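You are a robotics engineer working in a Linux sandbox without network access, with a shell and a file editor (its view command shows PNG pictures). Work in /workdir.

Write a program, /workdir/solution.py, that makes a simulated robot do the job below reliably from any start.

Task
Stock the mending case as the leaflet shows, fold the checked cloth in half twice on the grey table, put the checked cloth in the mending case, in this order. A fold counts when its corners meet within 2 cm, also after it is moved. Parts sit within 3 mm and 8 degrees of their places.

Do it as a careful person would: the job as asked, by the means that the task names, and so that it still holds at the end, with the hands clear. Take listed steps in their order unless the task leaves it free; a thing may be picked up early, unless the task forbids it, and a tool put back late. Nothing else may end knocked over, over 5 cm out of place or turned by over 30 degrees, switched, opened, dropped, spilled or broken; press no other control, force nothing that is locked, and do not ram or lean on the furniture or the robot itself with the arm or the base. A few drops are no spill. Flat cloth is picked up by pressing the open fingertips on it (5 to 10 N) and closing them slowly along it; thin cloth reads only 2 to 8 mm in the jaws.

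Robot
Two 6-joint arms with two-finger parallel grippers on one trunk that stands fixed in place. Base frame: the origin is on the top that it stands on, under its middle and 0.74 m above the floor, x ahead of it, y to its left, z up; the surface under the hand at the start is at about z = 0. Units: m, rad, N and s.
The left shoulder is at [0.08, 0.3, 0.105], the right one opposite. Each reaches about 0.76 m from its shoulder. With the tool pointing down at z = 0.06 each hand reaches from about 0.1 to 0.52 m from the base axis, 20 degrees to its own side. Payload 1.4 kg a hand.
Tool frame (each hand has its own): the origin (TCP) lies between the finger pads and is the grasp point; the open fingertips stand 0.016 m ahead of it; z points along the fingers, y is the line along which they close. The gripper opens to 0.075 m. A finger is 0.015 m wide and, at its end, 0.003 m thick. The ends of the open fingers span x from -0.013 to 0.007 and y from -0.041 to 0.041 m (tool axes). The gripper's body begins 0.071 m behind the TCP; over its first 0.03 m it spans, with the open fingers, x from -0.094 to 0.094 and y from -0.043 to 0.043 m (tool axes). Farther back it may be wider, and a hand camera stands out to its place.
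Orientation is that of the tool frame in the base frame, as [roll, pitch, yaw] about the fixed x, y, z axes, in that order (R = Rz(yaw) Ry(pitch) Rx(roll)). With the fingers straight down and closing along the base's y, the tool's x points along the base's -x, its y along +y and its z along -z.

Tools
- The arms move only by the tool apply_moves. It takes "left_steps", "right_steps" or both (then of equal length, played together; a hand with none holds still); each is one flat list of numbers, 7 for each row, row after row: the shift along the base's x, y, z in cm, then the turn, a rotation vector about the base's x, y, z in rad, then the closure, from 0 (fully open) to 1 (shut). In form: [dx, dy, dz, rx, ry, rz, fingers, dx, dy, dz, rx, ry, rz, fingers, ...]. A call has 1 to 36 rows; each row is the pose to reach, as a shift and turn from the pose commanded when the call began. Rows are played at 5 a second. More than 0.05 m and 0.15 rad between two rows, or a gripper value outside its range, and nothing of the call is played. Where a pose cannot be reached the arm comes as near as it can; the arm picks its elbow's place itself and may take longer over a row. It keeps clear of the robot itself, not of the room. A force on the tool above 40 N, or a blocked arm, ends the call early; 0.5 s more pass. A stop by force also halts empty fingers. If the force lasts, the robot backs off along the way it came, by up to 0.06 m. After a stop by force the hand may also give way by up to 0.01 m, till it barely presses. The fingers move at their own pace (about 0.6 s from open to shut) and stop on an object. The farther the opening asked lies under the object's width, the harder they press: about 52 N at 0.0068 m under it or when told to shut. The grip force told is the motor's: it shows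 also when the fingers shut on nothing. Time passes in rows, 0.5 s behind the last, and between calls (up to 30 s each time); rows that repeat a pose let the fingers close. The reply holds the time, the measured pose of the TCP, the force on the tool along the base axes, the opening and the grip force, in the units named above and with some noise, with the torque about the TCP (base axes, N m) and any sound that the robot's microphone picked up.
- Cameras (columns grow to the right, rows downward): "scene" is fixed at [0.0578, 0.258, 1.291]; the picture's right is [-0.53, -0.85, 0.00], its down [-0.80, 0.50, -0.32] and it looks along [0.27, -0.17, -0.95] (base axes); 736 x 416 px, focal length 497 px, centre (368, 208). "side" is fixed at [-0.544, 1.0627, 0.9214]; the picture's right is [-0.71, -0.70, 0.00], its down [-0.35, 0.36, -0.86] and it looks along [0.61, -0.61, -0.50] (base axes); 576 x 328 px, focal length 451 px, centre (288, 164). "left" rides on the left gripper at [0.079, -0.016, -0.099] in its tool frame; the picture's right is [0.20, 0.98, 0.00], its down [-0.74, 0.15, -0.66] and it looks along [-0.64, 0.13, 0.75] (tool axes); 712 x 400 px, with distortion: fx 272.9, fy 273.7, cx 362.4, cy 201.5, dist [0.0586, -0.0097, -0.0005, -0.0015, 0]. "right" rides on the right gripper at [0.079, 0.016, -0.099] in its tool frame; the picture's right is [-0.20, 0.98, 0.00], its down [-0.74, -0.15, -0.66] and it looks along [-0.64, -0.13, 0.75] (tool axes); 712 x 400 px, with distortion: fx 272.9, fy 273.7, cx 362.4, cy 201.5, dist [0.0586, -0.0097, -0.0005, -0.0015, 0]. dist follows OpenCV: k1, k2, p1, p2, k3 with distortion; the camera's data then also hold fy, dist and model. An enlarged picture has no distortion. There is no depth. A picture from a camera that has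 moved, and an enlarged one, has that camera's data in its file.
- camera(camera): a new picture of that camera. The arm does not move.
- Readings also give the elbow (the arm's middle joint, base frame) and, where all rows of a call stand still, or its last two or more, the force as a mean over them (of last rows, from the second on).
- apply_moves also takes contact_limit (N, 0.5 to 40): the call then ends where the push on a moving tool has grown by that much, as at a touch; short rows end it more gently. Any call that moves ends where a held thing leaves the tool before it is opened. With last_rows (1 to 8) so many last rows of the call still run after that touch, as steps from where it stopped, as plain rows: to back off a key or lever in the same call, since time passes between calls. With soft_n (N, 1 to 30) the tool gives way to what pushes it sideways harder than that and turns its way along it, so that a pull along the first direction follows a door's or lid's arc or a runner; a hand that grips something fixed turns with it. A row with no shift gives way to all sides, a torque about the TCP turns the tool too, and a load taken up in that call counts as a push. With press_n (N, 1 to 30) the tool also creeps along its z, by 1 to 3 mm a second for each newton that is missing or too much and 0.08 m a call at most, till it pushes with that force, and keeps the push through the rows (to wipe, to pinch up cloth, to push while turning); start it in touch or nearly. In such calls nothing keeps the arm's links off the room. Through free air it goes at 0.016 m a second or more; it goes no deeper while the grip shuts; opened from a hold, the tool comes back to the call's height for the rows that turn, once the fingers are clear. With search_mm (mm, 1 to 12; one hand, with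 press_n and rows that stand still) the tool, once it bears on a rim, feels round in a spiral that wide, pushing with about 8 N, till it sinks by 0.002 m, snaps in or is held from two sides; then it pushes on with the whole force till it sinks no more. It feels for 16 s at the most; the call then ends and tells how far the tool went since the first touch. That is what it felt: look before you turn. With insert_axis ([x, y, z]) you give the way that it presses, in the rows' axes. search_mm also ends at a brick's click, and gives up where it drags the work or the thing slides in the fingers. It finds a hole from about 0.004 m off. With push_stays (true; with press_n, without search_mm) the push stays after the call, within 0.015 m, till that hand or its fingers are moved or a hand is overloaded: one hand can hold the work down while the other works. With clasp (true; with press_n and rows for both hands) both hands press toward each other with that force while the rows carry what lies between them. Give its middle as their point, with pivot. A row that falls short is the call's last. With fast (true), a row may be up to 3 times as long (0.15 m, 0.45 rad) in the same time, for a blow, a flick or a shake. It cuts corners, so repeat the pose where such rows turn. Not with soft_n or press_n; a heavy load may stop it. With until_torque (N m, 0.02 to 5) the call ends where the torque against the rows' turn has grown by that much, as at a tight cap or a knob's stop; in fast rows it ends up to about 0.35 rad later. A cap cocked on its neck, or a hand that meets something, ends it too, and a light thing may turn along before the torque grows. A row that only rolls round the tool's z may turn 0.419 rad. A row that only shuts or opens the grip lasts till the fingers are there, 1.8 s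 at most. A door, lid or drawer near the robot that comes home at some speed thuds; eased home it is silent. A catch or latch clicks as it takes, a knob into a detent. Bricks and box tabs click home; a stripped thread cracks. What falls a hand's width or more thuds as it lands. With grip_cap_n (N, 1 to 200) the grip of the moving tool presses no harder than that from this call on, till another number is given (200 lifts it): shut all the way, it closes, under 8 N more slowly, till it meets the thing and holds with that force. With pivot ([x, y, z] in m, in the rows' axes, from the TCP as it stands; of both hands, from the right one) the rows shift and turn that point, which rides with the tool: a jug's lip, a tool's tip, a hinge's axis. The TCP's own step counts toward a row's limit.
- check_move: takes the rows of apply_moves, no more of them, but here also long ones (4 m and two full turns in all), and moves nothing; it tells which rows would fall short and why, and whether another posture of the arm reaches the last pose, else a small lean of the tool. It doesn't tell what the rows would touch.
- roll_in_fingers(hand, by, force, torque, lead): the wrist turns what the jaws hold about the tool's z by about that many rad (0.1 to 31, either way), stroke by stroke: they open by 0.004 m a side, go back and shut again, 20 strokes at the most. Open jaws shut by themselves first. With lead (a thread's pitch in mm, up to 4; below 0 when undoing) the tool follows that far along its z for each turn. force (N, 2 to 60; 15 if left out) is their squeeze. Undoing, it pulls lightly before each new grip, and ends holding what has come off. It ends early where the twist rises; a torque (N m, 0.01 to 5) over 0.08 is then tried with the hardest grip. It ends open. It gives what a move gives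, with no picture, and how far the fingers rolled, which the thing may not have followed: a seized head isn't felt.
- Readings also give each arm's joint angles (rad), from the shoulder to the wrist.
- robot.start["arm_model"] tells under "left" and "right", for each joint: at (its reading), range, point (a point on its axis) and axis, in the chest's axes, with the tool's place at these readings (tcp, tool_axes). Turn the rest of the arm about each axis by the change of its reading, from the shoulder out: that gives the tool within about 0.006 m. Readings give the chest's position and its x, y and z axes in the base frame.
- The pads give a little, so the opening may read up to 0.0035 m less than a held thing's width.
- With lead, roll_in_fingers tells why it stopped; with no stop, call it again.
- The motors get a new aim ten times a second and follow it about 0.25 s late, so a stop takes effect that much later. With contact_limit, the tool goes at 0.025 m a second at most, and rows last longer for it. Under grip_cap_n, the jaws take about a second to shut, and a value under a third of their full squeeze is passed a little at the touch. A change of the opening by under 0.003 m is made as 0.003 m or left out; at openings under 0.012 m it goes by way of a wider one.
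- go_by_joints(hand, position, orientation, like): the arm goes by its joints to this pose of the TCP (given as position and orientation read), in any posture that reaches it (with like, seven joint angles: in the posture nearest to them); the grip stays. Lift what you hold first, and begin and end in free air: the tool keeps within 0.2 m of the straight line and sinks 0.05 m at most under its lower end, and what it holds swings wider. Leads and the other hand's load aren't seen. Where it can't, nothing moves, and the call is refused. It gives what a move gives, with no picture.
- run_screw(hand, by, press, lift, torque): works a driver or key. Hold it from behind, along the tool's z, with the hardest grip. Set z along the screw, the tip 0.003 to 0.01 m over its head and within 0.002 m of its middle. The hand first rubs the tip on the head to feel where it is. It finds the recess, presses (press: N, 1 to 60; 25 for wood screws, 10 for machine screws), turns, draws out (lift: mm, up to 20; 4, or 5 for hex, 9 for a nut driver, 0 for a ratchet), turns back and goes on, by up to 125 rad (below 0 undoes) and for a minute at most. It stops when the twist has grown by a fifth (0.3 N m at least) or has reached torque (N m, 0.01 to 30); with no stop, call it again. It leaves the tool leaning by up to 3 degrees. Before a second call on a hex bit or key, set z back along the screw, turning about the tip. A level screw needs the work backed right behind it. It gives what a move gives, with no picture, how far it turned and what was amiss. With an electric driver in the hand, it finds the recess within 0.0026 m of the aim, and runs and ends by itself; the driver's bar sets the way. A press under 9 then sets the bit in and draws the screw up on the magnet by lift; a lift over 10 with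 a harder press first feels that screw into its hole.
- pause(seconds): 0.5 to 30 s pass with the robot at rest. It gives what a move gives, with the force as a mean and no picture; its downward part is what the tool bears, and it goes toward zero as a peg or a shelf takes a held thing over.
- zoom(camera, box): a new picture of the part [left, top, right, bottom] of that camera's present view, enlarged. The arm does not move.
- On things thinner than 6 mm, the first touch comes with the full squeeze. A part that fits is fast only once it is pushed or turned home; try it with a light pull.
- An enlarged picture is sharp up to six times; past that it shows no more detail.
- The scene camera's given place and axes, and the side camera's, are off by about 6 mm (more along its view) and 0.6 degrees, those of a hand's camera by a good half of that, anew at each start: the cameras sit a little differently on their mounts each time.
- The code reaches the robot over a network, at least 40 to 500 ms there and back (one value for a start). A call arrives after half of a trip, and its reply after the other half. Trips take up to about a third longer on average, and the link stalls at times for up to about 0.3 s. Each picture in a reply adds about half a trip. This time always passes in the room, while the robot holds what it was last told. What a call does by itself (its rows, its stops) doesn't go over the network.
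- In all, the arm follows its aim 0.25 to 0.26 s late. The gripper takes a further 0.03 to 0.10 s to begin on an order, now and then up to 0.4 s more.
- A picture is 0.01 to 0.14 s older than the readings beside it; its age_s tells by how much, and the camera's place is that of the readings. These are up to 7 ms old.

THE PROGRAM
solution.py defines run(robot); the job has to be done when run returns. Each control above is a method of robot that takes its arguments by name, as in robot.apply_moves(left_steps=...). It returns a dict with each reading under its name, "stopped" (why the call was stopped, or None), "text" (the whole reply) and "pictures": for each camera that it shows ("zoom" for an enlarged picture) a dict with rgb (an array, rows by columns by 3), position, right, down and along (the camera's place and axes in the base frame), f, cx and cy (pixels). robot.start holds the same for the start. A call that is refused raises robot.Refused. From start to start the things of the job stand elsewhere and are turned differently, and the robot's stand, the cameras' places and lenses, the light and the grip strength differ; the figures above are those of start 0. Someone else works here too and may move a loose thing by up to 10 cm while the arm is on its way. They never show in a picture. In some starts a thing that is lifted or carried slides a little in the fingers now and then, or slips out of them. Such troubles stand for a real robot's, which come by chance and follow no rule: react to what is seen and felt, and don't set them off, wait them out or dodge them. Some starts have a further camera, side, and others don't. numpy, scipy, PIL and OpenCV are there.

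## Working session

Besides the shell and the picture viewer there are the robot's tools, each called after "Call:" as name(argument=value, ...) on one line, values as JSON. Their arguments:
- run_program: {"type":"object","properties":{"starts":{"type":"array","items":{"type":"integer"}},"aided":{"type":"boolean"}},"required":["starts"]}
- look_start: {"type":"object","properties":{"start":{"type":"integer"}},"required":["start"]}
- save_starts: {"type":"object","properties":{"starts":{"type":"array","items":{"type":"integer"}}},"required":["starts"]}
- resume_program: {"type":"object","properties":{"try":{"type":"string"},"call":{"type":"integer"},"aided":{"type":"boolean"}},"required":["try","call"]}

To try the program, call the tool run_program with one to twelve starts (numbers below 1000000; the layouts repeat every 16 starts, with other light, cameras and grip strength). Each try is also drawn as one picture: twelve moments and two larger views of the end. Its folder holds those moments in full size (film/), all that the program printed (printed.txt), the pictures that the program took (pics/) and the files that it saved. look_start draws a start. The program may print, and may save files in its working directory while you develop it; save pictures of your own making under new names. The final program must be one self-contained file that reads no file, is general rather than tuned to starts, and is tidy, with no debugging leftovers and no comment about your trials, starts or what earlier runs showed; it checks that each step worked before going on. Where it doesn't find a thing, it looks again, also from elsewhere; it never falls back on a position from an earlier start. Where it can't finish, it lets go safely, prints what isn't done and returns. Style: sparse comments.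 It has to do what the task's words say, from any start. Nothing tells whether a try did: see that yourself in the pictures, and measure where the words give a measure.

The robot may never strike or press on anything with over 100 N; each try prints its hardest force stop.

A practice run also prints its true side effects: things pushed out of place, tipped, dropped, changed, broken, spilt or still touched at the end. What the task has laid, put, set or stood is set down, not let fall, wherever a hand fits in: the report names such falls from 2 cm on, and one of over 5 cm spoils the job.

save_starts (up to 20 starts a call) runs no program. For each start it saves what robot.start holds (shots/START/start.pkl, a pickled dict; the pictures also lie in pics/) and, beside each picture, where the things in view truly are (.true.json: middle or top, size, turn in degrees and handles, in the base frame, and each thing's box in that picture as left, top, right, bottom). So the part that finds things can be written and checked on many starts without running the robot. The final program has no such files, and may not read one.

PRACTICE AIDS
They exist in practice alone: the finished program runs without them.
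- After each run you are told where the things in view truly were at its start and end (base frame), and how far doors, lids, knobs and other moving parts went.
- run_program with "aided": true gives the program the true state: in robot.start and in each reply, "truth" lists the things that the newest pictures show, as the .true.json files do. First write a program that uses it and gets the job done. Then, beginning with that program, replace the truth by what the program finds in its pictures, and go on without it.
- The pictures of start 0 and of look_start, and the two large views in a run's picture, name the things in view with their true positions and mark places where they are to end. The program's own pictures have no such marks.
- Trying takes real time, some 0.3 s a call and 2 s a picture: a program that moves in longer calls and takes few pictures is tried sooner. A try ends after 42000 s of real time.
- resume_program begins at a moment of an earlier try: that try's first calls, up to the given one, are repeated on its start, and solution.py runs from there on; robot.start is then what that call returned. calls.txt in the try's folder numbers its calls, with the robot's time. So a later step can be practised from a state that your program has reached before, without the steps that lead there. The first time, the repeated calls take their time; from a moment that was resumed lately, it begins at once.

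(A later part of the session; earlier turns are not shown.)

```bash
cd /workdir && sed -n 292,380p src/7_cloth.py; grep -n "def follow_case" -A32 src/*.py | cut -d- -f3- | head -60
```

```text
    TILT, LANDING = .35, -.021

    def see_corners(self, arms, toward, reach=.03):
        """The raised first fold looks nearer than it is, so its corner is put at the known width."""
        super().see_corners(arms, toward, reach)
        left, right = self.arms
        if left in arms:
            width = (self.corners[left] - self.corners[right]) @ self.inward(right)
            dev('NOTE width', width * 1000)  #D
            self.corners[left] = self.corners[left] + (CLOTH / 2 - width) * self.inward(right)

    def missed(self):
        """The right hand has also missed where the lower layer stays behind on the table."""
        right = self.rig.right
        self.go(*[(.042, .022)] * 2)
        behind = tip(right.tool) + grid(span(.006, .002) - .026, span(.03, .002)) @ [self.onward, self.inward(right)]
        covered = (cloth_evidence([right.look()], self.rig.room.grounded(behind)) > 0).mean()
        dev('NOTE behind', covered); dev_now(self.rig, 'checked')  #D
        empty = super().missed()
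        arms = [arm for arm in self.arms if arm in empty or arm is right and covered > .12]
        if arms:
            self.go((.026, .014), (.026, .006))
            self.pin_and_open(.03, -1, .042, arms)
        return arms

    def track_lying_end(self, reach=.03):
        """Follow the lying end, which the pull drags along and turns a little."""
        (left, right), before = self.arms, dict(self.corners)
        self.see_corners([right], -1, reach)
        turn = rot((before[right] - self.corners[right])[1] / CLOTH * Z)
        self.onward = turn @ self.onward
        self.corners[left] = self.corners[right] + turn @ (before[left] - before[right])

    def pull_to_end(self):
        """Pull level, so that the new fold rolls on. An upper half that tows the lower one is lifted off it."""
        right, onward = self.rig.right, -.055
        for _ in range(6):
            self.settle(onward, .021, self.TILT)
            before = self.corners[right]
            with suppress(Trouble):
                self.track_lying_end()
            towed = (self.corners[right] - before) @ self.onward
            onward -= towed
            dev('NOTE roll', onward * 1000, towed * 1000); dev_now(self.rig, 'pull')  #D
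            if onward > self.LANDING - .004:
                break
            onward = min(onward + .02, self.LANDING)
            if towed > .009:
                self.go((-.058, .075, self.TILT), (-.048, .055, self.TILT), (min(onward, -.036), .033, self.TILT))

    def make(self, beside):
        self.take_up()
        self.go((.05, .08))
        self.square_up(beside + [.28, .16, 0])
        self.splays = dict(zip(self.arms, (.68, .44)))
        dev_now(self.rig, 'lift'); dev_look(self.arms)  #D
        self.go((-.14, .17, .3), (-.18, .17, .5))
        self.go((-.14, .11, .4))
        self.go((-.085, .05, self.TILT))
        dev_now(self.rig, 'low')  #D
        self.track_lying_end(.05)
        self.insets = dict(zip(self.arms, np.add(self.INSETS, [-.003, .003])))
        dev_held(self.arms)  #D
        self.go((-.069, .03, self.TILT))
        self.pull_to_end()
        self.settle(self.LANDING, .01, self.TILT)
        dev_now(self.rig, 'down'); dev_step(self)  #D
        self.stroke_open(self.LANDING)
        self.leave()
        return Sheet(pose(self.corners[self.rig.right] + CLOTH / 4 * (X + Y)), [CLOTH / 2, CLOTH / 2])

    def stroke_open(self, onward):
        """Let go of the pinched ridge, which now lies folded back, and stroke it flat."""
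        gaps = np.array([.008, .014, .02, .02])
        self.rig.play({arm: ([self.tool(arm, onward + gap / 2, .01, self.TILT, -gap) for gap in gaps], gaps) for arm in self.arms})
        dev_now(self.rig, 'wide')  #D
        self.go((onward + .022, .02, self.TILT, -.02), (onward + .035, .05, .2, -.02), step=.006)
        dev_now(self.rig, 'open'); dev_step(self)  #D
        left, right = self.arms
        self.insets = {left: .022, right: .042}
        self.stroke(onward - .02, 1, .066)
        dev_step(self)  #D
        self.leave()
        self.see_corners([right], -1)
        right.stand_aside(self.corners[right] + grid(span(.12, .04), span(.12, .04), [0]))
        self.arms, self.corners[left], self.insets[left], self.splays[left] = [left], self.corners[right], 0, .1
        self.onward = rot(PI / 4 * Z) @ self.onward
        left.travel(self.tool(left, -.07, .05))
        self.stroke(-.058, 1, .072)
src/5_robot.py:499:def follow_case(rig, covers=()):
    """Look whether the case, partly hidden by the covers, has been moved; if so, what it holds has moved with it."""
    room, area = rig.room, rig.room.case_area()
    view = rig.look(area + .8 * (area - area.mean(0)), covers)
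    camera = fit_case(view, room.case, .002, room.parts)
    if camera is None:
        shift, likeness = best_fitting(lambda frames: case_likeness(view, room.case @ frames),
                                       (span(.112, .007), span(.112, .007), span(.5, .05)),
                                       (span(.008, .002), span(.008, .002), span(.05, .01)))
        dev('NOTE case likeness', likeness, case_likeness(view, room.case[None]), place(shift))  #D
        view.frame = room.case @ inverse(room.case @ shift) @ view.frame
        camera = fit_case(view, room.case, .006, room.parts)
    if camera is not None:
        seen = rig.scene.frame @ inverse(camera)
        motion = pose(flat(place(seen)), rot(heading(seen[:3, 0]) * Z)) @ inverse(room.case)
        dev('NOTE case moved', norm(apply(motion, area) - area).max() * 1000)  #D
        if norm(apply(motion, area) - area).max() > .006:
            for part in room.parts:
                if room.grounded(part.foot)[2] > 0:
                    part.foot = apply(motion, part.foot)
            room.case = motion @ room.case
    else: dev('NOTE case not fitted')  #D
```

```bash
cd /workdir && cp -r src old/src_v16 && cat > e.py <<'EOF'
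from ed import *
f='7_cloth.py'
sub(f,'''        rig.play({arm: ([arm.pressing(tool, min(2 * row, 3)) for row, tool in enumerate(way)], None)
                  for arm, way in ways.items()})
        rig.carry({arm: [shifted(way[-1], .05 * Z)] for arm, way in ways.items()})
        self.sheet.frame = motions[-4] @ self.sheet.frame
''','''        try:
            rig.play({arm: ([arm.pressing(tool, min(2 * row, 3)) for row, tool in enumerate(way)], None)
                      for arm, way in ways.items()})
        finally:
            distances = sum(norm(flat(tip(way[:-3]) - tip(arm.tool))) for arm, way in ways.items())
            self.sheet.frame = motions[distances.argmin()] @ self.sheet.frame
        rig.carry({arm: [shifted(way[-1], .05 * Z)] for arm, way in ways.items()})
''')
sub(f,'''        """The same rectangle with its x axis as near to the direction as can be."""
        edge, *size = max(self.edges(), key=lambda each: each[0][:3, 0] @ direction)
''','''        """The same rectangle with its x axis as near to the direction as can be, and across it if it is a strip."""
        edge, *size = max(self.edges(), key=lambda each: (each[1] < .75 * each[2], each[0][:3, 0] @ direction))
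''')
sub(f,'''            dev('NOTE width', width * 1000)  #D
''','''            dev('NOTE width', width * 1000)  #D
            if abs(width - CLOTH / 2) > .04:
                raise Trouble('the folded cloth has not the width that it should have')
''')
sub(f,"TOW_PATH = [(.11, -.015, 0), (0, 0, 0), (-.055, .018, 0), (-.102, -.008, 0), (-.106, -.055, 0), (-.086, -.095, 0)]",
"""TOW_PATH = [(.11, -.015), (.07, -.01), (.035, -.005), (0, 0), (-.055, .018), (-.102, -.008), (-.106, -.055), (-.086, -.095)]""")
sub(f,'''    def tow(self, peak, stop):''','''    def tow(self, peak, stop, height):''')
sub(f,"at_tip([self.depth - .007, 0, .043], hand_down(-PI / 2))","at_tip([self.depth - .007, 0, height], hand_down(-PI / 2))")
sub(f,'''            self.watch_case()
            peak = self.tow(peak, apply(self.tray, stop))
''','''            before = self.tray
            self.watch_case()
            pushes_wall = place(inverse(before) @ self.tray)[0] < -.014 and 0 <= stop[0] + .06 < .15
            dev('NOTE pushed', place(inverse(before) @ self.tray)[0] * 1000, pushes_wall)  #D
            peak = self.tow(peak, apply(self.tray, [*stop, 0]), .083 if pushes_wall else .043)
''')
EOF
python3 e.py; grep -n "def carry" -A22 src/5_robot.py; grep -n "CASE_SIDE\b.*=\|WALL_TOP.*=" src/*.py | head; cat x/c20.py; cat rb.py
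```

```text
397:    def carry(self, ways, step=.012, opening=None):
398-        """Move the hands in step through their lists of poses."""
399-        rows = {arm: [arm.goal] for arm in ways}
400-        for stops in zip(*ways.values()):
401-            count = max(len(line(rows[arm][-1], stop, step, .07)) for arm, stop in zip(ways, stops))
402-            for arm, stop in zip(ways, stops):
403-                rows[arm] += line(rows[arm][-1], stop, 1, PI, count)
404-        self.play({arm: (arm.leaning(tools[1:] + tools[-1:]), opening) for arm, tools in rows.items()})
405-
406-    def stand_aside(self, points, postures=RESTS):
407-        for arm in self.arms:
408-            with suppress(Trouble):
409-                arm.stand_aside(points, postures)
410-
411-    def look(self, points=None, covers=()):
412-        """A view from the scene camera with the robot and the covers masked out."""
413-        frame = self.scene.frame
414-        screens = outlines(frame, self.arms) + [apply(inverse(frame), cover) for cover in covers]
415-        view, _ = self.scene.take(frame, screens, points)
416-        keep(view, self.scene)  #D
417-        return view
418-
419-
src/2_vision.py:188:BOARD, WALL_TOP, TRAY_FLOOR = .011, .026, .005
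src/2_vision.py:189:CASE_FRONT, CASE_BACK, CASE_SIDE, TRAY_FRONT, WALL = -.023, .297, .117, .063, .006

def run(robot):
  try:
    n,rig=ready(robot); T.update(VAR.get(n,{})); dev('VAR',VAR.get(n))
    T.update(now=1,room=1); virtual_parts(rig); f=Folder(rig)
    [setattr(SecondFold,k,v) for k,v in T.items() if k.isupper()]; [setattr(FirstFold,k[2:],v) for k,v in T.items() if k[:2]=='f_']
    f.persist(f.fold_twice)
    if 'fake' in T:
        room=rig.room; motion=f.tray@planar(np.array(T['fake']))@inverse(f.tray)
        for p in room.parts: p.foot=apply(motion,p.foot)
        dev('FAKE',place(room.case)); room.case=motion@room.case
        old=Folder.watch_case; count=[0]
        def watch(s):
            count[0]+=1
            if count[0]>=T['when']: old(s)
        Folder.watch_case=watch
    T.get("stow") and f.persist(f.stow); dev('END',place(rig.room.case))
  except Exception as e: dev('CRASH',repr(e),[(x.name,x.lineno) for x in traceback.extract_tb(e.__traceback__)])
"""rb.py GLOB TAG main.py...: build with all matching states embedded; resume() picks by arm position"""
import sys,glob,subprocess,base64,zlib,re
fs=sorted(sum([glob.glob(f'runs/{g}/state_{sys.argv[2]}.pkl') for g in sys.argv[1].split(',')],[]))
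open('x/_st.py','w').write('import base64,zlib\nSTATES=[zlib.decompress(base64.b64decode(s)) for s in '+repr([base64.b64encode(zlib.compress(open(f,'rb').read())) for f in fs])+']\n')
for f in fs:
    d=f.rsplit('/',1)[0]; tag=f.split('state_')[1][:-4]; log=open(d+'/log.txt').read()
    off=int(open(d+'/calls.txt').read().strip().split('\n')[-1].split()[0])-int(re.findall(r'^(\d+) \d+s',log,re.M)[-1])
    print(f"{d[5:]}:{tag}:{int(re.findall(r'(\d+) \d+s +STATE '+tag+chr(10),log)[-1])+off}",end=' ',flush=True)
subprocess.run(['python3','build.py','x/_st.py']+sys.argv[3:])
```

```bash
cd /workdir && ./lg 176_start415 "NOTE case|GAP|peak|overhang" | tail -20; python3 vv.py 176/415:724,726,728 2>&1 | tail -3
```

```text
690 1221s NOTE case moved 0.1952
709 1258s NOTE case moved 0.1285
709 1258s NOTE overhang 254.6
716 1273s NOTE peak depth 54.0
722 1289s GAP 3.8
724 1289s NOTE case moved 0.5726
726 1295s NOTE case moved 0.528
728 1300s NOTE case likeness 0.4631 [0.1655] [-0.012 -0.023 -0. ]
728 1300s NOTE case moved 73.8
730 1304s NOTE case likeness 0.4879 [0.0917] [-0.026 -0.058 -0. ]
730 1304s NOTE case moved 145.1
732 1309s NOTE case likeness 0.3596 [0.0729] [-0.018 -0.052 -0. ]
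732 1309s NOTE case moved 146.3
734 1313s NOTE case moved 0.2396
736 1316s NOTE case moved 0.2448
738 1318s GAP 3.6 room [0.013]
752 1344s NOTE case moved 0.2262
752 1344s NOTE overhang 8.0
771 1381s NOTE case moved 0.2508
771 1381s NOTE overhang -19.3
```

View /workdir/v/a.png

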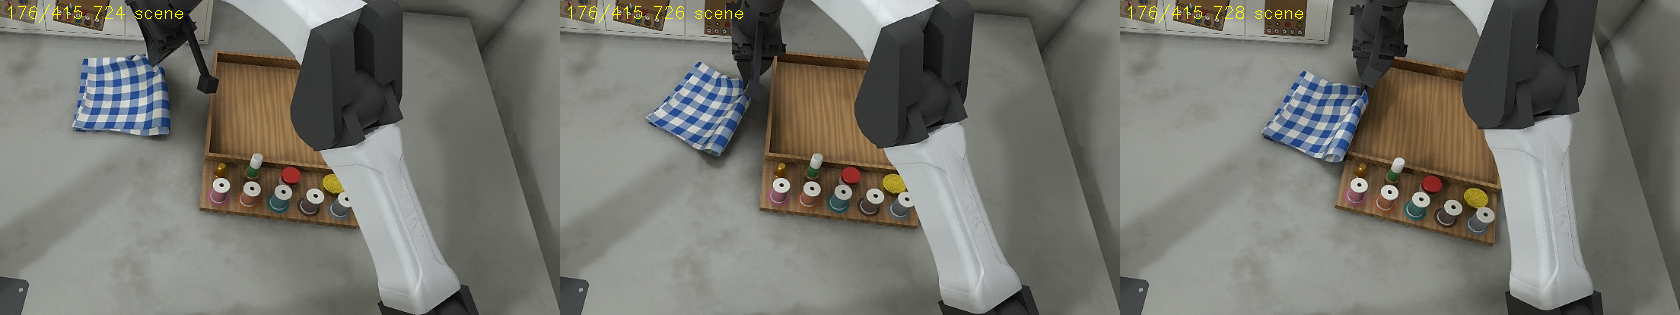

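```bash
cd /workdir && cat > e.py <<'EOF'
from ed import *
f='7_cloth.py'
sub(f,"[0] < -.014 and 0 <= stop[0] + .06 < .15","[0] < -.012")
sub(f,"laid = shifted(arm.goal, self.tray[:3, :3] @ [.002, .012, -.03])","laid = shifted(arm.goal, apply(self.tray, [.002, .012, .013]) - flat(place(self.tray)) - tip(arm.goal) * Z)")
EOF
python3 e.py; grep -n "TRAY_MIDDLE" src/*.py | head -3; python3 build.py x/full.py; cat x/full.py; cat src/8_run.py
```

```text
src/2_vision.py:190:TRAY_MIDDLE = np.array([.18, 0, TRAY_FLOOR])
src/2_vision.py:245:    clues = [(name + ' disc', SEATS[name][1] * Y, .006) for name in ('teal', 'pink')] + [('wood', TRAY_MIDDLE, .1)]
src/7_cloth.py:404:        return self.room.case @ pose(TRAY_MIDDLE, rot(PI / 2 * Z))
2661 lines
T.update(now=1)


# ----------------------------------------------------------------- the job

def run(robot):
    rig = Rig(robot)
    ahead, faults = ['stock the case', 'fold the cloth twice', 'put the cloth in the case'], []
    try:
        learn_room(rig)
        faults += Stocker(rig).stock_all()
        ahead.pop(0)
        folder = Folder(rig)
        save_state(folder, rig, 'stocked')  #D
        for step in (folder.fold_twice, folder.stow):
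            folder.persist(step)
            ahead.pop(0)
        if folder.sheet.folds(.025, .85) != 2:
            faults.append('the corners of the folded cloth may not meet within 2 cm')
    except SETBACKS as trouble:
        faults.append(f'{", ".join(ahead)} ({trouble})')
    dev('END', faults)  #D
    print('Not done: ' + '; '.join(faults) if faults else 'Done.')
```

Call:
run_program(starts=[407,415,500,501,502,503,504,505,506,507,508,509], aided=true)

```text
start 407: the program ran to its end; ended at 1145 s after 714 calls; force stops 0; side effects: none; picture: runs/177_start407/film.png
truly, at the start (base frame, m): cotton spool middle [0.441, -0.6, 0.017], turned -95.0 degrees; cotton spool middle [0.147, -0.521, 0.017], turned 120.0 degrees; cotton spool middle [0.236, -0.677, 0.017], turned 146.0 degrees; cotton spool middle [0.244, -0.601, 0.017], turned -98.0 degrees; cotton spool middle [0.414, -0.747, 0.017], turned 89.0 degrees; pin pot middle [0.501, -0.676, 0.013], turned -132.0 degrees; thimble middle [0.056, -0.623, 0.011], turned -115.0 degrees; needle tube middle [0.384, -0.668, 0.031], turned -120.0 degrees; tape measure middle [0.061, -0.472, 0.008], turned 27.0 degrees; checked cloth middle [0.305, -0.073, 0.001], its own corners [[0.126, 0.091, 0.002], [0.143, -0.242, 0.001], [0.476, -0.231, 0.001], [0.458, 0.102, 0.001]], 100% lying open; grey table top [0.298, -0.17, 0.0], turned -90.0 degrees; mending case top [0.391, -0.392, 0.005], turned -90.0 degrees; mending case middle [0.348, -0.392, 0.017], turned -90.0 degrees; mending kit leaflet middle [0.61, -0.077, 0.143], turned -88.0 degrees
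truly, at the end (base frame, m): cotton spool middle [0.211, -0.302, 0.028], turned -2.0 degrees; cotton spool middle [0.211, -0.347, 0.028], turned 108.0 degrees; cotton spool middle [0.211, -0.392, 0.028], turned 161.0 degrees; pin pot middle [0.251, -0.407, 0.018], turned -78.0 degrees; thimble middle [0.253, -0.301, 0.022], turned -67.0 degrees; needle tube middle [0.253, -0.349, 0.036], turned -105.0 degrees; tape measure middle [0.252, -0.475, 0.013], turned -23.0 degrees; checked cloth middle [0.409, -0.397, 0.01], its own corners [[0.329, -0.319, 0.019], [0.334, -0.315, 0.006], [0.339, -0.313, 0.007], [0.335, -0.314, 0.013]], 26% lying open; grey table top [0.298, -0.17, 0.0], turned -90.0 degrees; mending case top [0.391, -0.392, 0.005], turned -90.0 degrees; mending case middle [0.348, -0.392, 0.017], turned -90.0 degrees
Done.

start 415: the program ran to its end; ended at 2040 s after 1156 calls; force stops 0; side effects: none; picture: runs/177_start415/film.png
truly, at the start (base frame, m): cotton spool middle [0.34, -0.462, 0.017], turned 42.0 degrees; cotton spool middle [0.438, -0.356, 0.017], turned 110.0 degrees; cotton spool middle [0.577, -0.315, 0.017], turned -36.0 degrees; cotton spool middle [0.215, -0.371, 0.017], turned 172.0 degrees; cotton spool middle [0.581, -0.475, 0.017], turned 101.0 degrees; pin pot middle [0.191, -0.281, 0.013], turned -2.0 degrees; thimble middle [0.186, -0.18, 0.011], turned -105.0 degrees; tape measure middle [0.149, -0.461, 0.008], turned -81.0 degrees; checked cloth middle [0.335, 0.195, 0.001], its own corners [[0.136, 0.335, 0.002], [0.197, 0.007, 0.001], [0.525, 0.061, 0.001], [0.464, 0.389, 0.001]], 100% lying open; grey table top [0.348, 0.08, 0.0], turned -90.0 degrees; mending case top [0.441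, -0.142, 0.005], turned -90.0 degrees; mending case middle [0.398, -0.142, 0.017], turned -90.0 degrees; mending kit leaflet middle [0.659, 0.2, 0.143], turned -88.0 degrees
truly, at the end (base frame, m): cotton spool middle [0.261, -0.054, 0.028], turned 140.0 degrees; cotton spool middle [0.261, -0.099, 0.028], turned 104.0 degrees; cotton spool middle [0.26, -0.144, 0.028], turned -30.0 degrees; cotton spool middle [0.26, -0.189, 0.028], turned -138.0 degrees; cotton spool middle [0.259, -0.234, 0.028], turned 111.0 degrees; pin pot middle [0.301, -0.16, 0.018], turned 24.0 degrees; thimble middle [0.303, -0.054, 0.022], turned 5.0 degrees; needle tube middle [0.302, -0.102, 0.036], turned -70.0 degrees; tape measure middle [0.301, -0.228, 0.013], turned -86.0 degrees; checked cloth middle [0.289, 0.143, 0.003], its own corners [[0.457, 0.135, 0.01], [0.135, 0.082, 0.001], [0.139, 0.058, 0.005], [0.451, 0.1, 0.007]], 47% lying open; grey table top [0.348, 0.08, 0.0], turned -90.0 degrees; mending case top [0.44, -0.145, 0.005], turned -90.0 degrees; mending kit leaflet middle [0.659, 0.2, 0.143], turned -88.0 degrees; mending case middle [0.397, -0.145, 0.017], turned -90.0 degrees
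Not done: fold the cloth twice, put the cloth in the case (the fingers did not catch the cloth)

start 500: the program ran to its end; ended at 988 s after 681 calls; force stops 0; side effects: none; picture: runs/177_start500/film.png
truly, at the start (base frame, m): cotton spool middle [0.238, -0.55, 0.017], turned -22.0 degrees; cotton spool middle [0.297, -0.564, 0.017], turned -26.0 degrees; cotton spool middle [0.179, -0.671, 0.017], turned -90.0 degrees; cotton spool middle [0.074, -0.525, 0.017], turned -172.0 degrees; cotton spool middle [0.421, -0.557, 0.017], turned 168.0 degrees; pin pot middle [0.36, -0.617, 0.013], turned -133.0 degrees; thimble middle [0.366, -0.712, 0.011], turned -142.0 degrees; needle tube middle [0.007, -0.447, 0.031], turned -57.0 degrees; tape measure middle [0.113, -0.59, 0.008], turned 7.0 degrees; checked cloth middle [0.284, -0.082, 0.001], its own corners [[0.092, 0.068, 0.002], [0.136, -0.263, 0.001], [0.466, -0.226, 0.001], [0.423, 0.105, 0.001]], 100% lying open; grey table top [0.298, -0.17, 0.0], turned -90.0 degrees; mending case top [0.391, -0.392, 0.005], turned -90.0 degrees; mending case middle [0.348, -0.392, 0.017], turned -90.0 degrees; mending kit leaflet middle [0.611, -0.083, 0.143], turned -89.0 degrees
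truly, at the end (base frame, m): cotton spool middle [0.211, -0.302, 0.028], turned 103.0 degrees; cotton spool middle [0.211, -0.347, 0.028], turned 89.0 degrees; cotton spool middle [0.211, -0.392, 0.028], turned -61.0 degrees; cotton spool middle [0.211, -0.437, 0.028], turned -89.0 degrees; cotton spool middle [0.211, -0.482, 0.028], turned -171.0 degrees; pin pot middle [0.252, -0.407, 0.018], turned -92.0 degrees; thimble middle [0.254, -0.302, 0.022], turned -113.0 degrees; needle tube middle [0.254, -0.35, 0.036], turned 57.0 degrees; tape measure middle [0.251, -0.475, 0.013], turned 83.0 degrees; checked cloth middle [0.408, -0.41, 0.01], its own corners [[0.339, -0.326, 0.019], [0.336, -0.326, 0.006], [0.339, -0.318, 0.006], [0.338, -0.322, 0.018]], 27% lying open; grey table top [0.298, -0.17, 0.0], turned -90.0 degrees; mending case top [0.391, -0.392, 0.005], turned -90.0 degrees; mending case middle [0.348, -0.392, 0.017], turned -90.0 degrees
Done.

start 501: the program ran to its end; ended at 1352 s after 820 calls; force stops 0; side effects: none; picture: runs/177_start501/film.png
truly, at the start (base frame, m): cotton spool middle [0.391, -0.34, 0.017], turned 119.0 degrees; cotton spool middle [0.42, -0.41, 0.017], turned 96.0 degrees; cotton spool middle [0.271, -0.38, 0.017], turned 52.0 degrees; cotton spool middle [0.318, -0.478, 0.017], turned -21.0 degrees; cotton spool middle [0.153, -0.262, 0.017], turned 86.0 degrees; pin pot middle [0.335, -0.321, 0.013], turned 126.0 degrees; thimble middle [0.583, -0.333, 0.011], turned 71.0 degrees; needle tube middle [0.445, -0.316, 0.031], turned 153.0 degrees; tape measure middle [0.223, -0.44, 0.008], turned 131.0 degrees; checked cloth middle [0.365, 0.21, 0.001], its own corners [[0.146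, 0.317, 0.002], [0.257, 0.003, 0.001], [0.572, 0.107, 0.001], [0.461, 0.422, 0.001]], 100% lying open; grey table top [0.348, 0.08, 0.0], turned -90.0 degrees; mending case top [0.441, -0.142, 0.005], turned -90.0 degrees; mending case middle [0.398, -0.142, 0.017], turned -90.0 degrees; mending kit leaflet middle [0.662, 0.301, 0.143], turned -94.0 degrees
truly, at the end (base frame, m): cotton spool middle [0.261, -0.051, 0.028], turned -154.0 degrees; cotton spool middle [0.261, -0.097, 0.028], turned -174.0 degrees; cotton spool middle [0.261, -0.142, 0.028], turned 61.0 degrees; cotton spool middle [0.261, -0.186, 0.028], turned -42.0 degrees; cotton spool middle [0.262, -0.232, 0.028], turned 112.0 degrees; pin pot middle [0.302, -0.158, 0.018], turned 132.0 degrees; thimble middle [0.303, -0.051, 0.022], turned 108.0 degrees; needle tube middle [0.303, -0.099, 0.036], turned -165.0 degrees; tape measure middle [0.303, -0.226, 0.013], turned 103.0 degrees; checked cloth middle [0.453, -0.146, 0.012], its own corners [[0.38, -0.058, 0.015], [0.378, -0.07, 0.007], [0.386, -0.069, 0.007], [0.385, -0.054, 0.014]], 24% lying open; grey table top [0.348, 0.08, 0.0], turned -90.0 degrees; mending case top [0.441, -0.142, 0.005], turned -90.0 degrees; mending case middle [0.398, -0.142, 0.017], turned -90.0 degrees
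Done.

start 502: the program ran to its end; ended at 1181 s after 775 calls; force stops 0; side effects: none; picture: runs/177_start502/film.png
truly, at the start (base frame, m): cotton spool middle [0.381, -0.362, 0.017], turned -148.0 degrees; cotton spool middle [0.199, -0.219, 0.017], turned 176.0 degrees; cotton spool middle [0.358, -0.48, 0.017], turned -150.0 degrees; cotton spool middle [0.137, -0.377, 0.017], turned 28.0 degrees; cotton spool middle [0.444, -0.449, 0.017], turned 179.0 degrees; pin pot middle [0.237, -0.303, 0.013], turned 19.0 degrees; thimble middle [0.129, -0.243, 0.011], turned -41.0 degrees; needle tube middle [0.496, -0.3, 0.031], turned -67.0 degrees; tape measure middle [0.555, -0.318, 0.008], turned -37.0 degrees; checked cloth middle [0.4, 0.235, 0.001], its own corners [[0.222, 0.401, 0.002], [0.237, 0.067, 0.001], [0.569, 0.076, 0.001], [0.554, 0.409, 0.001]], 100% lying open; grey table top [0.348, 0.08, 0.0], turned -90.0 degrees; mending case top [0.441, -0.142, 0.005], turned -90.0 degrees; mending case middle [0.398, -0.142, 0.017], turned -90.0 degrees; mending kit leaflet middle [0.666, 0.253, 0.143], turned -89.0 degrees
truly, at the end (base frame, m): cotton spool middle [0.261, -0.051, 0.028], turned -57.0 degrees; cotton spool middle [0.261, -0.097, 0.028], turned -113.0 degrees; cotton spool middle [0.261, -0.141, 0.028], turned 179.0 degrees; cotton spool middle [0.261, -0.187, 0.028], turned 42.0 degrees; cotton spool middle [0.26, -0.232, 0.028], turned -140.0 degrees; pin pot middle [0.302, -0.157, 0.018], turned 56.0 degrees; thimble middle [0.303, -0.051, 0.022], turned 94.0 degrees; needle tube middle [0.303, -0.1, 0.036], turned -27.0 degrees; tape measure middle [0.301, -0.226, 0.013], turned -33.0 degrees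; checked cloth middle [0.445, -0.163, 0.011], its own corners [[0.363, -0.098, 0.022], [0.36, -0.099, 0.006], [0.368, -0.084, 0.006], [0.352, -0.095, 0.008]], 27% lying open; grey table top [0.348, 0.08, 0.0], turned -90.0 degrees; mending case top [0.441, -0.142, 0.005], turned -90.0 degrees; mending case middle [0.398, -0.142, 0.017], turned -90.0 degrees
Done.

start 503: the program ran to its end; ended at 1128 s after 699 calls; force stops 0; side effects: none; picture: runs/177_start503/film.png
truly, at the start (base frame, m): cotton spool middle [0.441, -0.6, 0.017], turned -95.0 degrees; cotton spool middle [0.147, -0.521, 0.017], turned 120.0 degrees; cotton spool middle [0.236, -0.677, 0.017], turned 146.0 degrees; cotton spool middle [0.244, -0.601, 0.017], turned -98.0 degrees; cotton spool middle [0.414, -0.747, 0.017], turned 89.0 degrees; pin pot middle [0.501, -0.676, 0.013], turned -132.0 degrees; thimble middle [0.056, -0.623, 0.011], turned -115.0 degrees; needle tube middle [0.384, -0.668, 0.031], turned -120.0 degrees; tape measure middle [0.061, -0.472, 0.008], turned 27.0 degrees; checked cloth middle [0.305, -0.073, 0.001], its own corners [[0.126, 0.091, 0.002], [0.143, -0.242, 0.001], [0.476, -0.231, 0.001], [0.458, 0.102, 0.001]], 100% lying open; grey table top [0.298, -0.17, 0.0], turned -90.0 degrees; mending case top [0.391, -0.392, 0.005], turned -90.0 degrees; mending case middle [0.348, -0.392, 0.017], turned -90.0 degrees; mending kit leaflet middle [0.61, -0.077, 0.143], turned -88.0 degrees
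truly, at the end (base frame, m): cotton spool middle [0.212, -0.302, 0.028], turned -9.0 degrees; cotton spool middle [0.211, -0.347, 0.028], turned -97.0 degrees; cotton spool middle [0.211, -0.392, 0.028], turned 161.0 degrees; cotton spool middle [0.211, -0.437, 0.028], turned -128.0 degrees; cotton spool middle [0.211, -0.482, 0.028], turned 157.0 degrees; pin pot middle [0.252, -0.408, 0.018], turned -71.0 degrees; thimble middle [0.254, -0.302, 0.022], turned 4.0 degrees; needle tube middle [0.253, -0.35, 0.036], turned -104.0 degrees; tape measure middle [0.252, -0.476, 0.013], turned -24.0 degrees; checked cloth middle [0.409, -0.405, 0.009], its own corners [[0.34, -0.324, 0.022], [0.339, -0.318, 0.006], [0.34, -0.311, 0.008], [0.343, -0.329, 0.017]], 28% lying open; grey table top [0.298, -0.17, 0.0], turned -90.0 degrees; mending case top [0.391, -0.392, 0.005], turned -90.0 degrees; mending case middle [0.348, -0.392, 0.017], turned -90.0 degrees
Done.

start 504: the program ran to its end; ended at 1299 s after 791 calls; force stops 0; side effects: none; picture: runs/177_start504/film.png
truly, at the start (base frame, m): cotton spool middle [0.224, -0.436, 0.017], turned 161.0 degrees; cotton spool middle [0.141, -0.548, 0.017], turned 29.0 degrees; cotton spool middle [0.245, -0.538, 0.017], turned 99.0 degrees; cotton spool middle [0.599, -0.375, 0.017], turned 159.0 degrees; cotton spool middle [0.349, -0.529, 0.017], turned -36.0 degrees; pin pot middle [0.399, -0.422, 0.013], turned 82.0 degrees; thimble middle [0.494, -0.403, 0.011], turned -43.0 degrees; needle tube middle [0.197, -0.478, 0.031], turned 24.0 degrees; tape measure middle [0.031, -0.447, 0.008], turned 172.0 degrees; checked cloth middle [0.335, 0.129, 0.001], its own corners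 [[0.145, 0.28, 0.002], [0.186, -0.051, 0.001], [0.516, -0.016, 0.001], [0.475, 0.315, 0.001]], 100% lying open; grey table top [0.298, -0.02, 0.0], turned -90.0 degrees; mending case top [0.391, -0.242, 0.005], turned -90.0 degrees; mending kit leaflet middle [0.611, 0.156, 0.143], turned -86.0 degrees; mending case middle [0.348, -0.242, 0.017], turned -90.0 degrees
truly, at the end (base frame, m): cotton spool middle [0.211, -0.152, 0.028], turned -81.0 degrees; cotton spool middle [0.211, -0.196, 0.028], turned 86.0 degrees; cotton spool middle [0.211, -0.241, 0.028], turned 130.0 degrees; cotton spool middle [0.212, -0.287, 0.028], turned 0.0 degrees; cotton spool middle [0.211, -0.332, 0.028], turned 37.0 degrees; pin pot middle [0.252, -0.258, 0.018], turned 100.0 degrees; thimble middle [0.254, -0.152, 0.022], turned -14.0 degrees; needle tube middle [0.253, -0.199, 0.036], turned 109.0 degrees; tape measure middle [0.252, -0.326, 0.013], turned -71.0 degrees; checked cloth middle [0.394, -0.247, 0.01], its own corners [[0.31, -0.164, 0.015], [0.31, -0.189, 0.006], [0.313, -0.182, 0.006], [0.317, -0.157, 0.013]], 27% lying open; grey table top [0.298, -0.02, 0.0], turned -90.0 degrees; mending case top [0.391, -0.242, 0.005], turned -90.0 degrees; mending kit leaflet middle [0.611, 0.156, 0.143], turned -86.0 degrees; mending case middle [0.348, -0.242, 0.017], turned -90.0 degrees
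Done.

start 505: the program ran to its end; ended at 1236 s after 672 calls; force stops 0; side effects: none; picture: runs/177_start505/film.png
truly, at the start (base frame, m): cotton spool middle [0.367, -0.557, 0.017], turned -92.0 degrees; cotton spool middle [0.422, -0.606, 0.017], turned 103.0 degrees; cotton spool middle [0.454, -0.67, 0.017], turned 170.0 degrees; cotton spool middle [0.14, -0.508, 0.017], turned 2.0 degrees; cotton spool middle [0.188, -0.489, 0.017], turned 12.0 degrees; pin pot middle [0.661, -0.443, 0.013], turned 84.0 degrees; needle tube middle [0.45, -0.559, 0.031], turned -173.0 degrees; tape measure middle [0.298, -0.525, 0.008], turned -175.0 degrees; checked cloth middle [0.336, 0.042, 0.001], its own corners [[0.105, 0.118, 0.002], [0.256, -0.179, 0.001], [0.555, -0.034, 0.001], [0.404, 0.264, 0.001]], 100% lying open; grey table top [0.348, -0.12, 0.0], turned -90.0 degrees; mending case top [0.441, -0.342, 0.005], turned -90.0 degrees; mending kit leaflet middle [0.66, 0.069, 0.143], turned -92.0 degrees; mending case middle [0.398, -0.342, 0.017], turned -90.0 degrees
truly, at the end (base frame, m): cotton spool middle [0.262, -0.252, 0.028], turned -51.0 degrees; cotton spool middle [0.261, -0.297, 0.028], turned -148.0 degrees; cotton spool middle [0.261, -0.342, 0.028], turned 161.0 degrees; cotton spool middle [0.199, -0.468, 0.017], turned 39.0 degrees; cotton spool middle [0.261, -0.432, 0.028], turned 32.0 degrees; pin pot middle [0.303, -0.358, 0.018], turned 119.0 degrees; thimble middle [0.303, -0.251, 0.022], turned 49.0 degrees; needle tube middle [0.304, -0.299, 0.036], turned -141.0 degrees; tape measure middle [0.303, -0.425, 0.013], turned -143.0 degrees; checked cloth middle [0.461, -0.367, 0.01], its own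 corners [[0.385, -0.294, 0.018], [0.38, -0.293, 0.006], [0.376, -0.287, 0.007], [0.382, -0.288, 0.02]], 27% lying open; grey table top [0.348, -0.12, 0.0], turned -90.0 degrees; mending case top [0.441, -0.342, 0.005], turned -90.0 degrees; mending case middle [0.398, -0.342, 0.017], turned -90.0 degrees
Not done: set the brown spool in its place (it cannot be reached)

start 506: the program ran to its end; ended at 1133 s after 758 calls; force stops 0; side effects: none; picture: runs/177_start506/film.png
truly, at the start (base frame, m): cotton spool middle [0.123, -0.439, 0.017], turned -124.0 degrees; cotton spool middle [0.41, -0.429, 0.017], turned -116.0 degrees; cotton spool middle [0.235, -0.405, 0.017], turned 1.0 degrees; cotton spool middle [0.623, -0.323, 0.017], turned -165.0 degrees; cotton spool middle [0.309, -0.442, 0.017], turned -82.0 degrees; pin pot middle [0.337, -0.519, 0.013], turned -90.0 degrees; thimble middle [0.503, -0.441, 0.011], turned 87.0 degrees; needle tube middle [0.338, -0.589, 0.031], turned 54.0 degrees; tape measure middle [0.554, -0.508, 0.008], turned -115.0 degrees; checked cloth middle [0.332, 0.099, 0.001], its own corners [[0.164, 0.275, 0.002], [0.159, -0.059, 0.001], [0.492, -0.07, 0.001], [0.496, 0.264, 0.001]], 100% lying open; grey table top [0.348, -0.02, 0.0], turned -90.0 degrees; mending case top [0.441, -0.242, 0.005], turned -90.0 degrees; mending kit leaflet middle [0.666, 0.09, 0.143], turned -88.0 degrees; mending case middle [0.398, -0.242, 0.017], turned -90.0 degrees
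truly, at the end (base frame, m): cotton spool middle [0.262, -0.151, 0.028], turned 53.0 degrees; cotton spool middle [0.262, -0.197, 0.028], turned -28.0 degrees; cotton spool middle [0.261, -0.242, 0.028], turned 23.0 degrees; cotton spool middle [0.261, -0.287, 0.028], turned -81.0 degrees; cotton spool middle [0.262, -0.332, 0.028], turned -59.0 degrees; pin pot middle [0.302, -0.258, 0.018], turned -62.0 degrees; thimble middle [0.303, -0.152, 0.022], turned 131.0 degrees; needle tube middle [0.303, -0.199, 0.036], turned 59.0 degrees; tape measure middle [0.303, -0.325, 0.013], turned -98.0 degrees; checked cloth middle [0.448, -0.257, 0.012], its own corners [[0.361, -0.202, 0.019], [0.356, -0.214, 0.006], [0.354, -0.207, 0.007], [0.353, -0.188, 0.009]], 26% lying open; grey table top [0.348, -0.02, 0.0], turned -90.0 degrees; mending case top [0.441, -0.242, 0.005], turned -90.0 degrees
Done.

start 507: the program ran to its end; ended at 932 s after 674 calls; force stops 0; side effects: none; picture: runs/177_start507/film.png
truly, at the start (base frame, m): cotton spool middle [0.531, -0.618, 0.017], turned 7.0 degrees; cotton spool middle [0.054, -0.442, 0.017], turned -139.0 degrees; cotton spool middle [0.25, -0.578, 0.017], turned -179.0 degrees; cotton spool middle [0.106, -0.578, 0.017], turned 72.0 degrees; cotton spool middle [0.043, -0.569, 0.017], turned -162.0 degrees; pin pot middle [0.345, -0.66, 0.013], turned -10.0 degrees; needle tube middle [0.322, -0.599, 0.031], turned 141.0 degrees; tape measure middle [0.41, -0.603, 0.008], turned 149.0 degrees; checked cloth middle [0.322, -0.073, 0.001], its own corners [[0.147, 0.096, 0.002], [0.156, -0.238, 0.001], [0.489, -0.235, 0.001], [0.479, 0.099, 0.001]], 100% lying open; grey table top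 [0.298, -0.17, 0.0], turned -90.0 degrees; mending case top [0.391, -0.392, 0.005], turned -90.0 degrees; mending case middle [0.348, -0.392, 0.017], turned -90.0 degrees; mending kit leaflet middle [0.611, -0.036, 0.143], turned -88.0 degrees
truly, at the end (base frame, m): cotton spool middle [0.211, -0.302, 0.028], turned -32.0 degrees; cotton spool middle [0.211, -0.347, 0.028], turned 54.0 degrees; cotton spool middle [0.211, -0.393, 0.028], turned -172.0 degrees; cotton spool middle [0.211, -0.437, 0.028], turned 64.0 degrees; cotton spool middle [0.212, -0.482, 0.028], turned -79.0 degrees; pin pot middle [0.253, -0.409, 0.018], turned 13.0 degrees; thimble middle [0.253, -0.302, 0.022], turned 141.0 degrees; needle tube middle [0.253, -0.35, 0.036], turned 176.0 degrees; tape measure middle [0.252, -0.477, 0.013], turned -24.0 degrees; checked cloth middle [0.408, -0.407, 0.01], its own corners [[0.336, -0.328, 0.019], [0.333, -0.327, 0.006], [0.336, -0.318, 0.006], [0.336, -0.319, 0.015]], 27% lying open; grey table top [0.298, -0.17, 0.0], turned -90.0 degrees; mending case top [0.391, -0.392, 0.005], turned -90.0 degrees; mending case middle [0.348, -0.392, 0.017], turned -90.0 degrees
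Done.

start 508: the program ran to its end; ended at 1587 s after 955 calls; force stops 0; side effects: none; picture: runs/177_start508/film.png
truly, at the start (base frame, m): cotton spool middle [0.262, -0.296, 0.017], turned -46.0 degrees; cotton spool middle [0.373, -0.397, 0.017], turned -142.0 degrees; cotton spool middle [0.131, -0.433, 0.017], turned -128.0 degrees; cotton spool middle [0.579, -0.356, 0.017], turned -25.0 degrees; cotton spool middle [0.436, -0.303, 0.017], turned 135.0 degrees; pin pot middle [0.485, -0.388, 0.013], turned 57.0 degrees; thimble middle [0.306, -0.489, 0.011], turned -143.0 degrees; needle tube middle [0.636, -0.378, 0.031], turned 104.0 degrees; tape measure middle [0.141, -0.214, 0.008], turned 153.0 degrees; checked cloth middle [0.353, 0.18, 0.001], its own corners [[0.157, 0.325, 0.002], [0.21, -0.005, 0.001], [0.539, 0.041, 0.001], [0.487, 0.37, 0.001]], 100% lying open; grey table top [0.348, 0.08, 0.0], turned -90.0 degrees; mending case top [0.441, -0.142, 0.005], turned -90.0 degrees; mending case middle [0.398, -0.142, 0.017], turned -90.0 degrees; mending kit leaflet middle [0.664, 0.196, 0.143], turned -93.0 degrees
truly, at the end (base frame, m): cotton spool middle [0.261, -0.051, 0.028], turned 31.0 degrees; cotton spool middle [0.261, -0.096, 0.028], turned -54.0 degrees; cotton spool middle [0.261, -0.141, 0.028], turned -124.0 degrees; cotton spool middle [0.261, -0.187, 0.028], turned -13.0 degrees; cotton spool middle [0.261, -0.231, 0.028], turned -137.0 degrees; pin pot middle [0.302, -0.158, 0.018], turned 68.0 degrees; thimble middle [0.303, -0.052, 0.022], turned -23.0 degrees; needle tube middle [0.303, -0.099, 0.036], turned 150.0 degrees; tape measure middle [0.302, -0.225, 0.013], turned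 151.0 degrees; checked cloth middle [0.458, -0.142, 0.009], its own corners [[0.384, -0.06, 0.014], [0.394, -0.057, 0.006], [0.401, -0.051, 0.006], [0.384, -0.05, 0.015]], 28% lying open; grey table top [0.348, 0.08, 0.0], turned -90.0 degrees; mending case top [0.441, -0.142, 0.005], turned -90.0 degrees; mending case middle [0.398, -0.142, 0.017], turned -90.0 degrees; mending kit leaflet middle [0.664, 0.196, 0.143], turned -93.0 degrees
Done.

start 509: the program ran to its end; ended at 1283 s after 740 calls; force stops 0; side effects: none; picture: runs/177_start509/film.png
truly, at the start (base frame, m): cotton spool middle [0.056, -0.473, 0.017], turned -27.0 degrees; cotton spool middle [0.288, -0.62, 0.017], turned 107.0 degrees; cotton spool middle [0.468, -0.498, 0.017], turned 150.0 degrees; cotton spool middle [0.14, -0.47, 0.017], turned 128.0 degrees; pin pot middle [0.396, -0.567, 0.013], turned 113.0 degrees; thimble middle [0.585, -0.343, 0.011], turned 150.0 degrees; needle tube middle [0.487, -0.581, 0.031], turned -117.0 degrees; tape measure middle [0.256, -0.475, 0.008], turned 70.0 degrees; checked cloth middle [0.334, 0.066, 0.001], its own corners [[0.168, 0.244, 0.002], [0.159, -0.089, 0.001], [0.491, -0.105, 0.001], [0.5, 0.229, 0.001]], 100% lying open; grey table top [0.298, -0.07, 0.0], turned -90.0 degrees; mending case top [0.391, -0.292, 0.005], turned -90.0 degrees; mending kit leaflet middle [0.613, 0.055, 0.143], turned -87.0 degrees
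truly, at the end (base frame, m): cotton spool middle [0.211, -0.202, 0.028], turned 163.0 degrees; cotton spool middle [0.212, -0.247, 0.028], turned 151.0 degrees; cotton spool middle [0.212, -0.292, 0.028], turned 111.0 degrees; cotton spool middle [0.211, -0.337, 0.028], turned 115.0 degrees; cotton spool middle [0.211, -0.382, 0.028], turned -94.0 degrees; pin pot middle [0.253, -0.308, 0.018], turned 144.0 degrees; thimble middle [0.254, -0.202, 0.022], turned 170.0 degrees; needle tube middle [0.253, -0.25, 0.036], turned -86.0 degrees; tape measure middle [0.252, -0.376, 0.013], turned 100.0 degrees; checked cloth middle [0.39, -0.287, 0.011], its own corners [[0.304, -0.225, 0.015], [0.313, -0.218, 0.006], [0.311, -0.215, 0.008], [0.317, -0.197, 0.019]], 28% lying open; grey table top [0.298, -0.07, 0.0], turned -90.0 degrees; mending case top [0.391, -0.292, 0.005], turned -90.0 degrees; mending case middle [0.348, -0.292, 0.017], turned -90.0 degrees; mending kit leaflet middle [0.613, 0.055, 0.143], turned -87.0 degrees
Done.
```

```bash
cd /workdir && python3 f13.py '177_' v; for s in 415 505; do echo == $s; ./lg 177_start$s "TROUBLE|LOST|END|GAP|STATE" | cut -c1-260 | tail -50; done
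```

```text
177_start415 no fold
177_start509 gross
177/407 3,-6,12 -5,-4,7 -3,2,0 M15 | 5,-8,12 0,-2,6 -1,2,0 M16 |
177/500 2,-2,12 0,-3,10 -4,0,0 M12 | 4,2,13 0,0,12 -4,2,0 M15 |
177/501 -13,0,6 -20,-2,4 -3,2,0 M23 | -12,-2,8 -16,3,7 0,4,0 M18 |
177/502 0,6,13 4,-12,0 -6,2,0 M21 | 6,-1,16 4,-12,2 -8,4,0 M21 |
177/503 5,2,14 14,8,10 -3,-2,0 M21 | 10,0,15 14,4,10 -4,0,1 M20 |
177/504 -22,0,8 -29,3,5 -3,1,0 M32 | -22,-2,9 -28,6,7 -4,2,0 M33 |
177/505 -2,5,12 -6,0,14 -2,-4,0 M16 | 4,7,12 -2,4,14 -3,-2,0 M15 |
177/506 -6,17,12 -24,-3,0 -2,-2,0 M29 | -8,6,12 -22,-2,2 -4,-1,0 M26 |
177/507 0,2,10 -5,-2,6 -3,0,0 M11 | 6,2,13 -4,2,9 -4,2,0 M16 |
177/508 8,-16,6 1,-17,2 -3,2,0 M21 | 6,-14,8 -4,-14,9 -3,4,0 M20 |
10 mean [-2.5  0.7 10.6] [-7.  -3.   5.8] [-3.2  0.1  0.2] sd [8.6 8.  2.7] [12.8  6.5  4.5] [1.1 2.1 0.2] M 11 12 15 16 21 21 21 23 29 32
10 mean [-0.1 -0.9 11.8] [-5.8 -1.1  7.8] [-3.4  1.6  0.2] sd [9.6 5.7 2.6] [12.2  6.2  3.5] [1.8 1.9 0.3] M 15 15 16 16 18 20 20 21 26 33
soft fail 0.55, with shift (-4, 2) 0.48
== 415
92 160s STATE pin
128 216s STATE tape
165 281s STATE thim
201 343s STATE need
238 408s STATE teal
282 481s STATE oran
291 495s LOST orange[437.1 -358.1 0. ][0. 0. 1.]0.86
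291 495s TROUBLE orange Trouble('it is no longer where it was') [('pick', 1647), ('sight', 1639)]
334 566s STATE pink
374 636s STATE grey
410 695s STATE brow
450 761s STATE stocked
474 811s STATE ready1
496 857s GAP 2.7 2.5
542 940s STATE fold1
609 1062s STATE ready2
630 1104s GAP 0.0 0.0
652 1144s GAP 0.0 0.0
674 1184s GAP 0.0 0.0
696 1224s GAP 0.0 0.0
703 1235s TROUBLE the fingers did not catch the cloth [('persist', 2524), ('fold_twice', 2411), ('fold', 2403), ('make', 2214), ('take_up', 2049)]
752 1328s STATE ready2
773 1371s GAP 0.0 1.7
792 1403s GAP 0.0 1.7
811 1434s GAP 0.0 1.7
833 1473s GAP 0.0 2.5
840 1484s TROUBLE the fingers did not catch the cloth [('persist', 2524), ('fold_twice', 2411), ('fold', 2403), ('make', 2214), ('take_up', 2049)]
856 1512s STATE ready2
877 1553s GAP 0.0 3.2
896 1585s GAP 0.0 3.2
915 1617s GAP 0.0 3.2
934 1649s GAP 0.0 3.2
941 1659s TROUBLE the fingers did not catch the cloth [('persist', 2524), ('fold_twice', 2411), ('fold', 2403), ('make', 2214), ('take_up', 2049)]
959 1690s STATE ready2
980 1731s GAP 0.0 2.7
1002 1770s GAP 0.0 2.5
1021 1802s GAP 0.0 2.5
1040 1833s GAP 0.0 2.5
1047 1844s TROUBLE the fingers did not catch the cloth [('persist', 2524), ('fold_twice', 2411), ('fold', 2403), ('make', 2214), ('take_up', 2049)]
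1062 1874s STATE ready2
1083 1918s GAP 0.0 2.7
1105 1957s GAP 0.0 2.1
1124 1989s GAP 0.0 2.1
1143 2020s GAP 0.0 2.1
1150 2031s TROUBLE the fingers did not catch the cloth [('persist', 2524), ('fold_twice', 2411), ('fold', 2403), ('make', 2214), ('take_up', 2049)]
1156 2040s END ['fold the cloth twice, put the cloth in the case (the fingers did not catch the cloth)']
== 505
85 142s STATE pin
122 202s STATE tape
158 260s STATE thim
196 319s STATE need
232 376s STATE teal
277 445s STATE oran
310 500s STATE pink
346 559s STATE grey
379 612s STATE brow
394 640s TROUBLE brown Stopped('stopped in row 10 (right hand): the held thing left the tool; the commanded pose is now the measured one') [('insert', 1726), ('go_to_any', 1232), ('gets_to', 1222)]
396 643s LOST brown[224.2 -449. 0. ][0. 0. 1.]1.00
406 678s TROUBLE brown Trouble('it cannot be reached') [('pick', 1645), ('approach', 1629)]
410 696s TROUBLE brown Trouble('it cannot be reached') [('pick', 1645), ('approach', 1629)]
412 706s TROUBLE brown Trouble('it cannot be reached') [('pick', 1645), ('approach', 1629)]
414 718s TROUBLE brown Trouble('it cannot be reached') [('pick', 1645), ('approach', 1629)]
416 729s TROUBLE brown Trouble('it cannot be reached') [('pick', 1645), ('approach', 1629)]
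418 740s TROUBLE brown Trouble('it cannot be reached') [('pick', 1645), ('approach', 1629)]
420 752s TROUBLE brown Trouble('it cannot be reached') [('pick', 1645), ('approach', 1629)]
422 763s TROUBLE brown Trouble('it cannot be reached') [('pick', 1645), ('approach', 1629)]
424 774s TROUBLE brown Trouble('it cannot be reached') [('pick', 1645), ('approach', 1629)]
425 784s STATE stocked
460 851s STATE ready1
481 893s GAP 2.8 2.8
519 961s STATE fold1
535 997s STATE ready2
556 1038s GAP 2.9 2.8
618 1136s STATE fold2
632 1170s STATE slid
646 1199s GAP 4.1
666 1225s GAP 3.6 room [0.0115]
672 1234s END ['set the brown spool in its place (it cannot be reached)']
```

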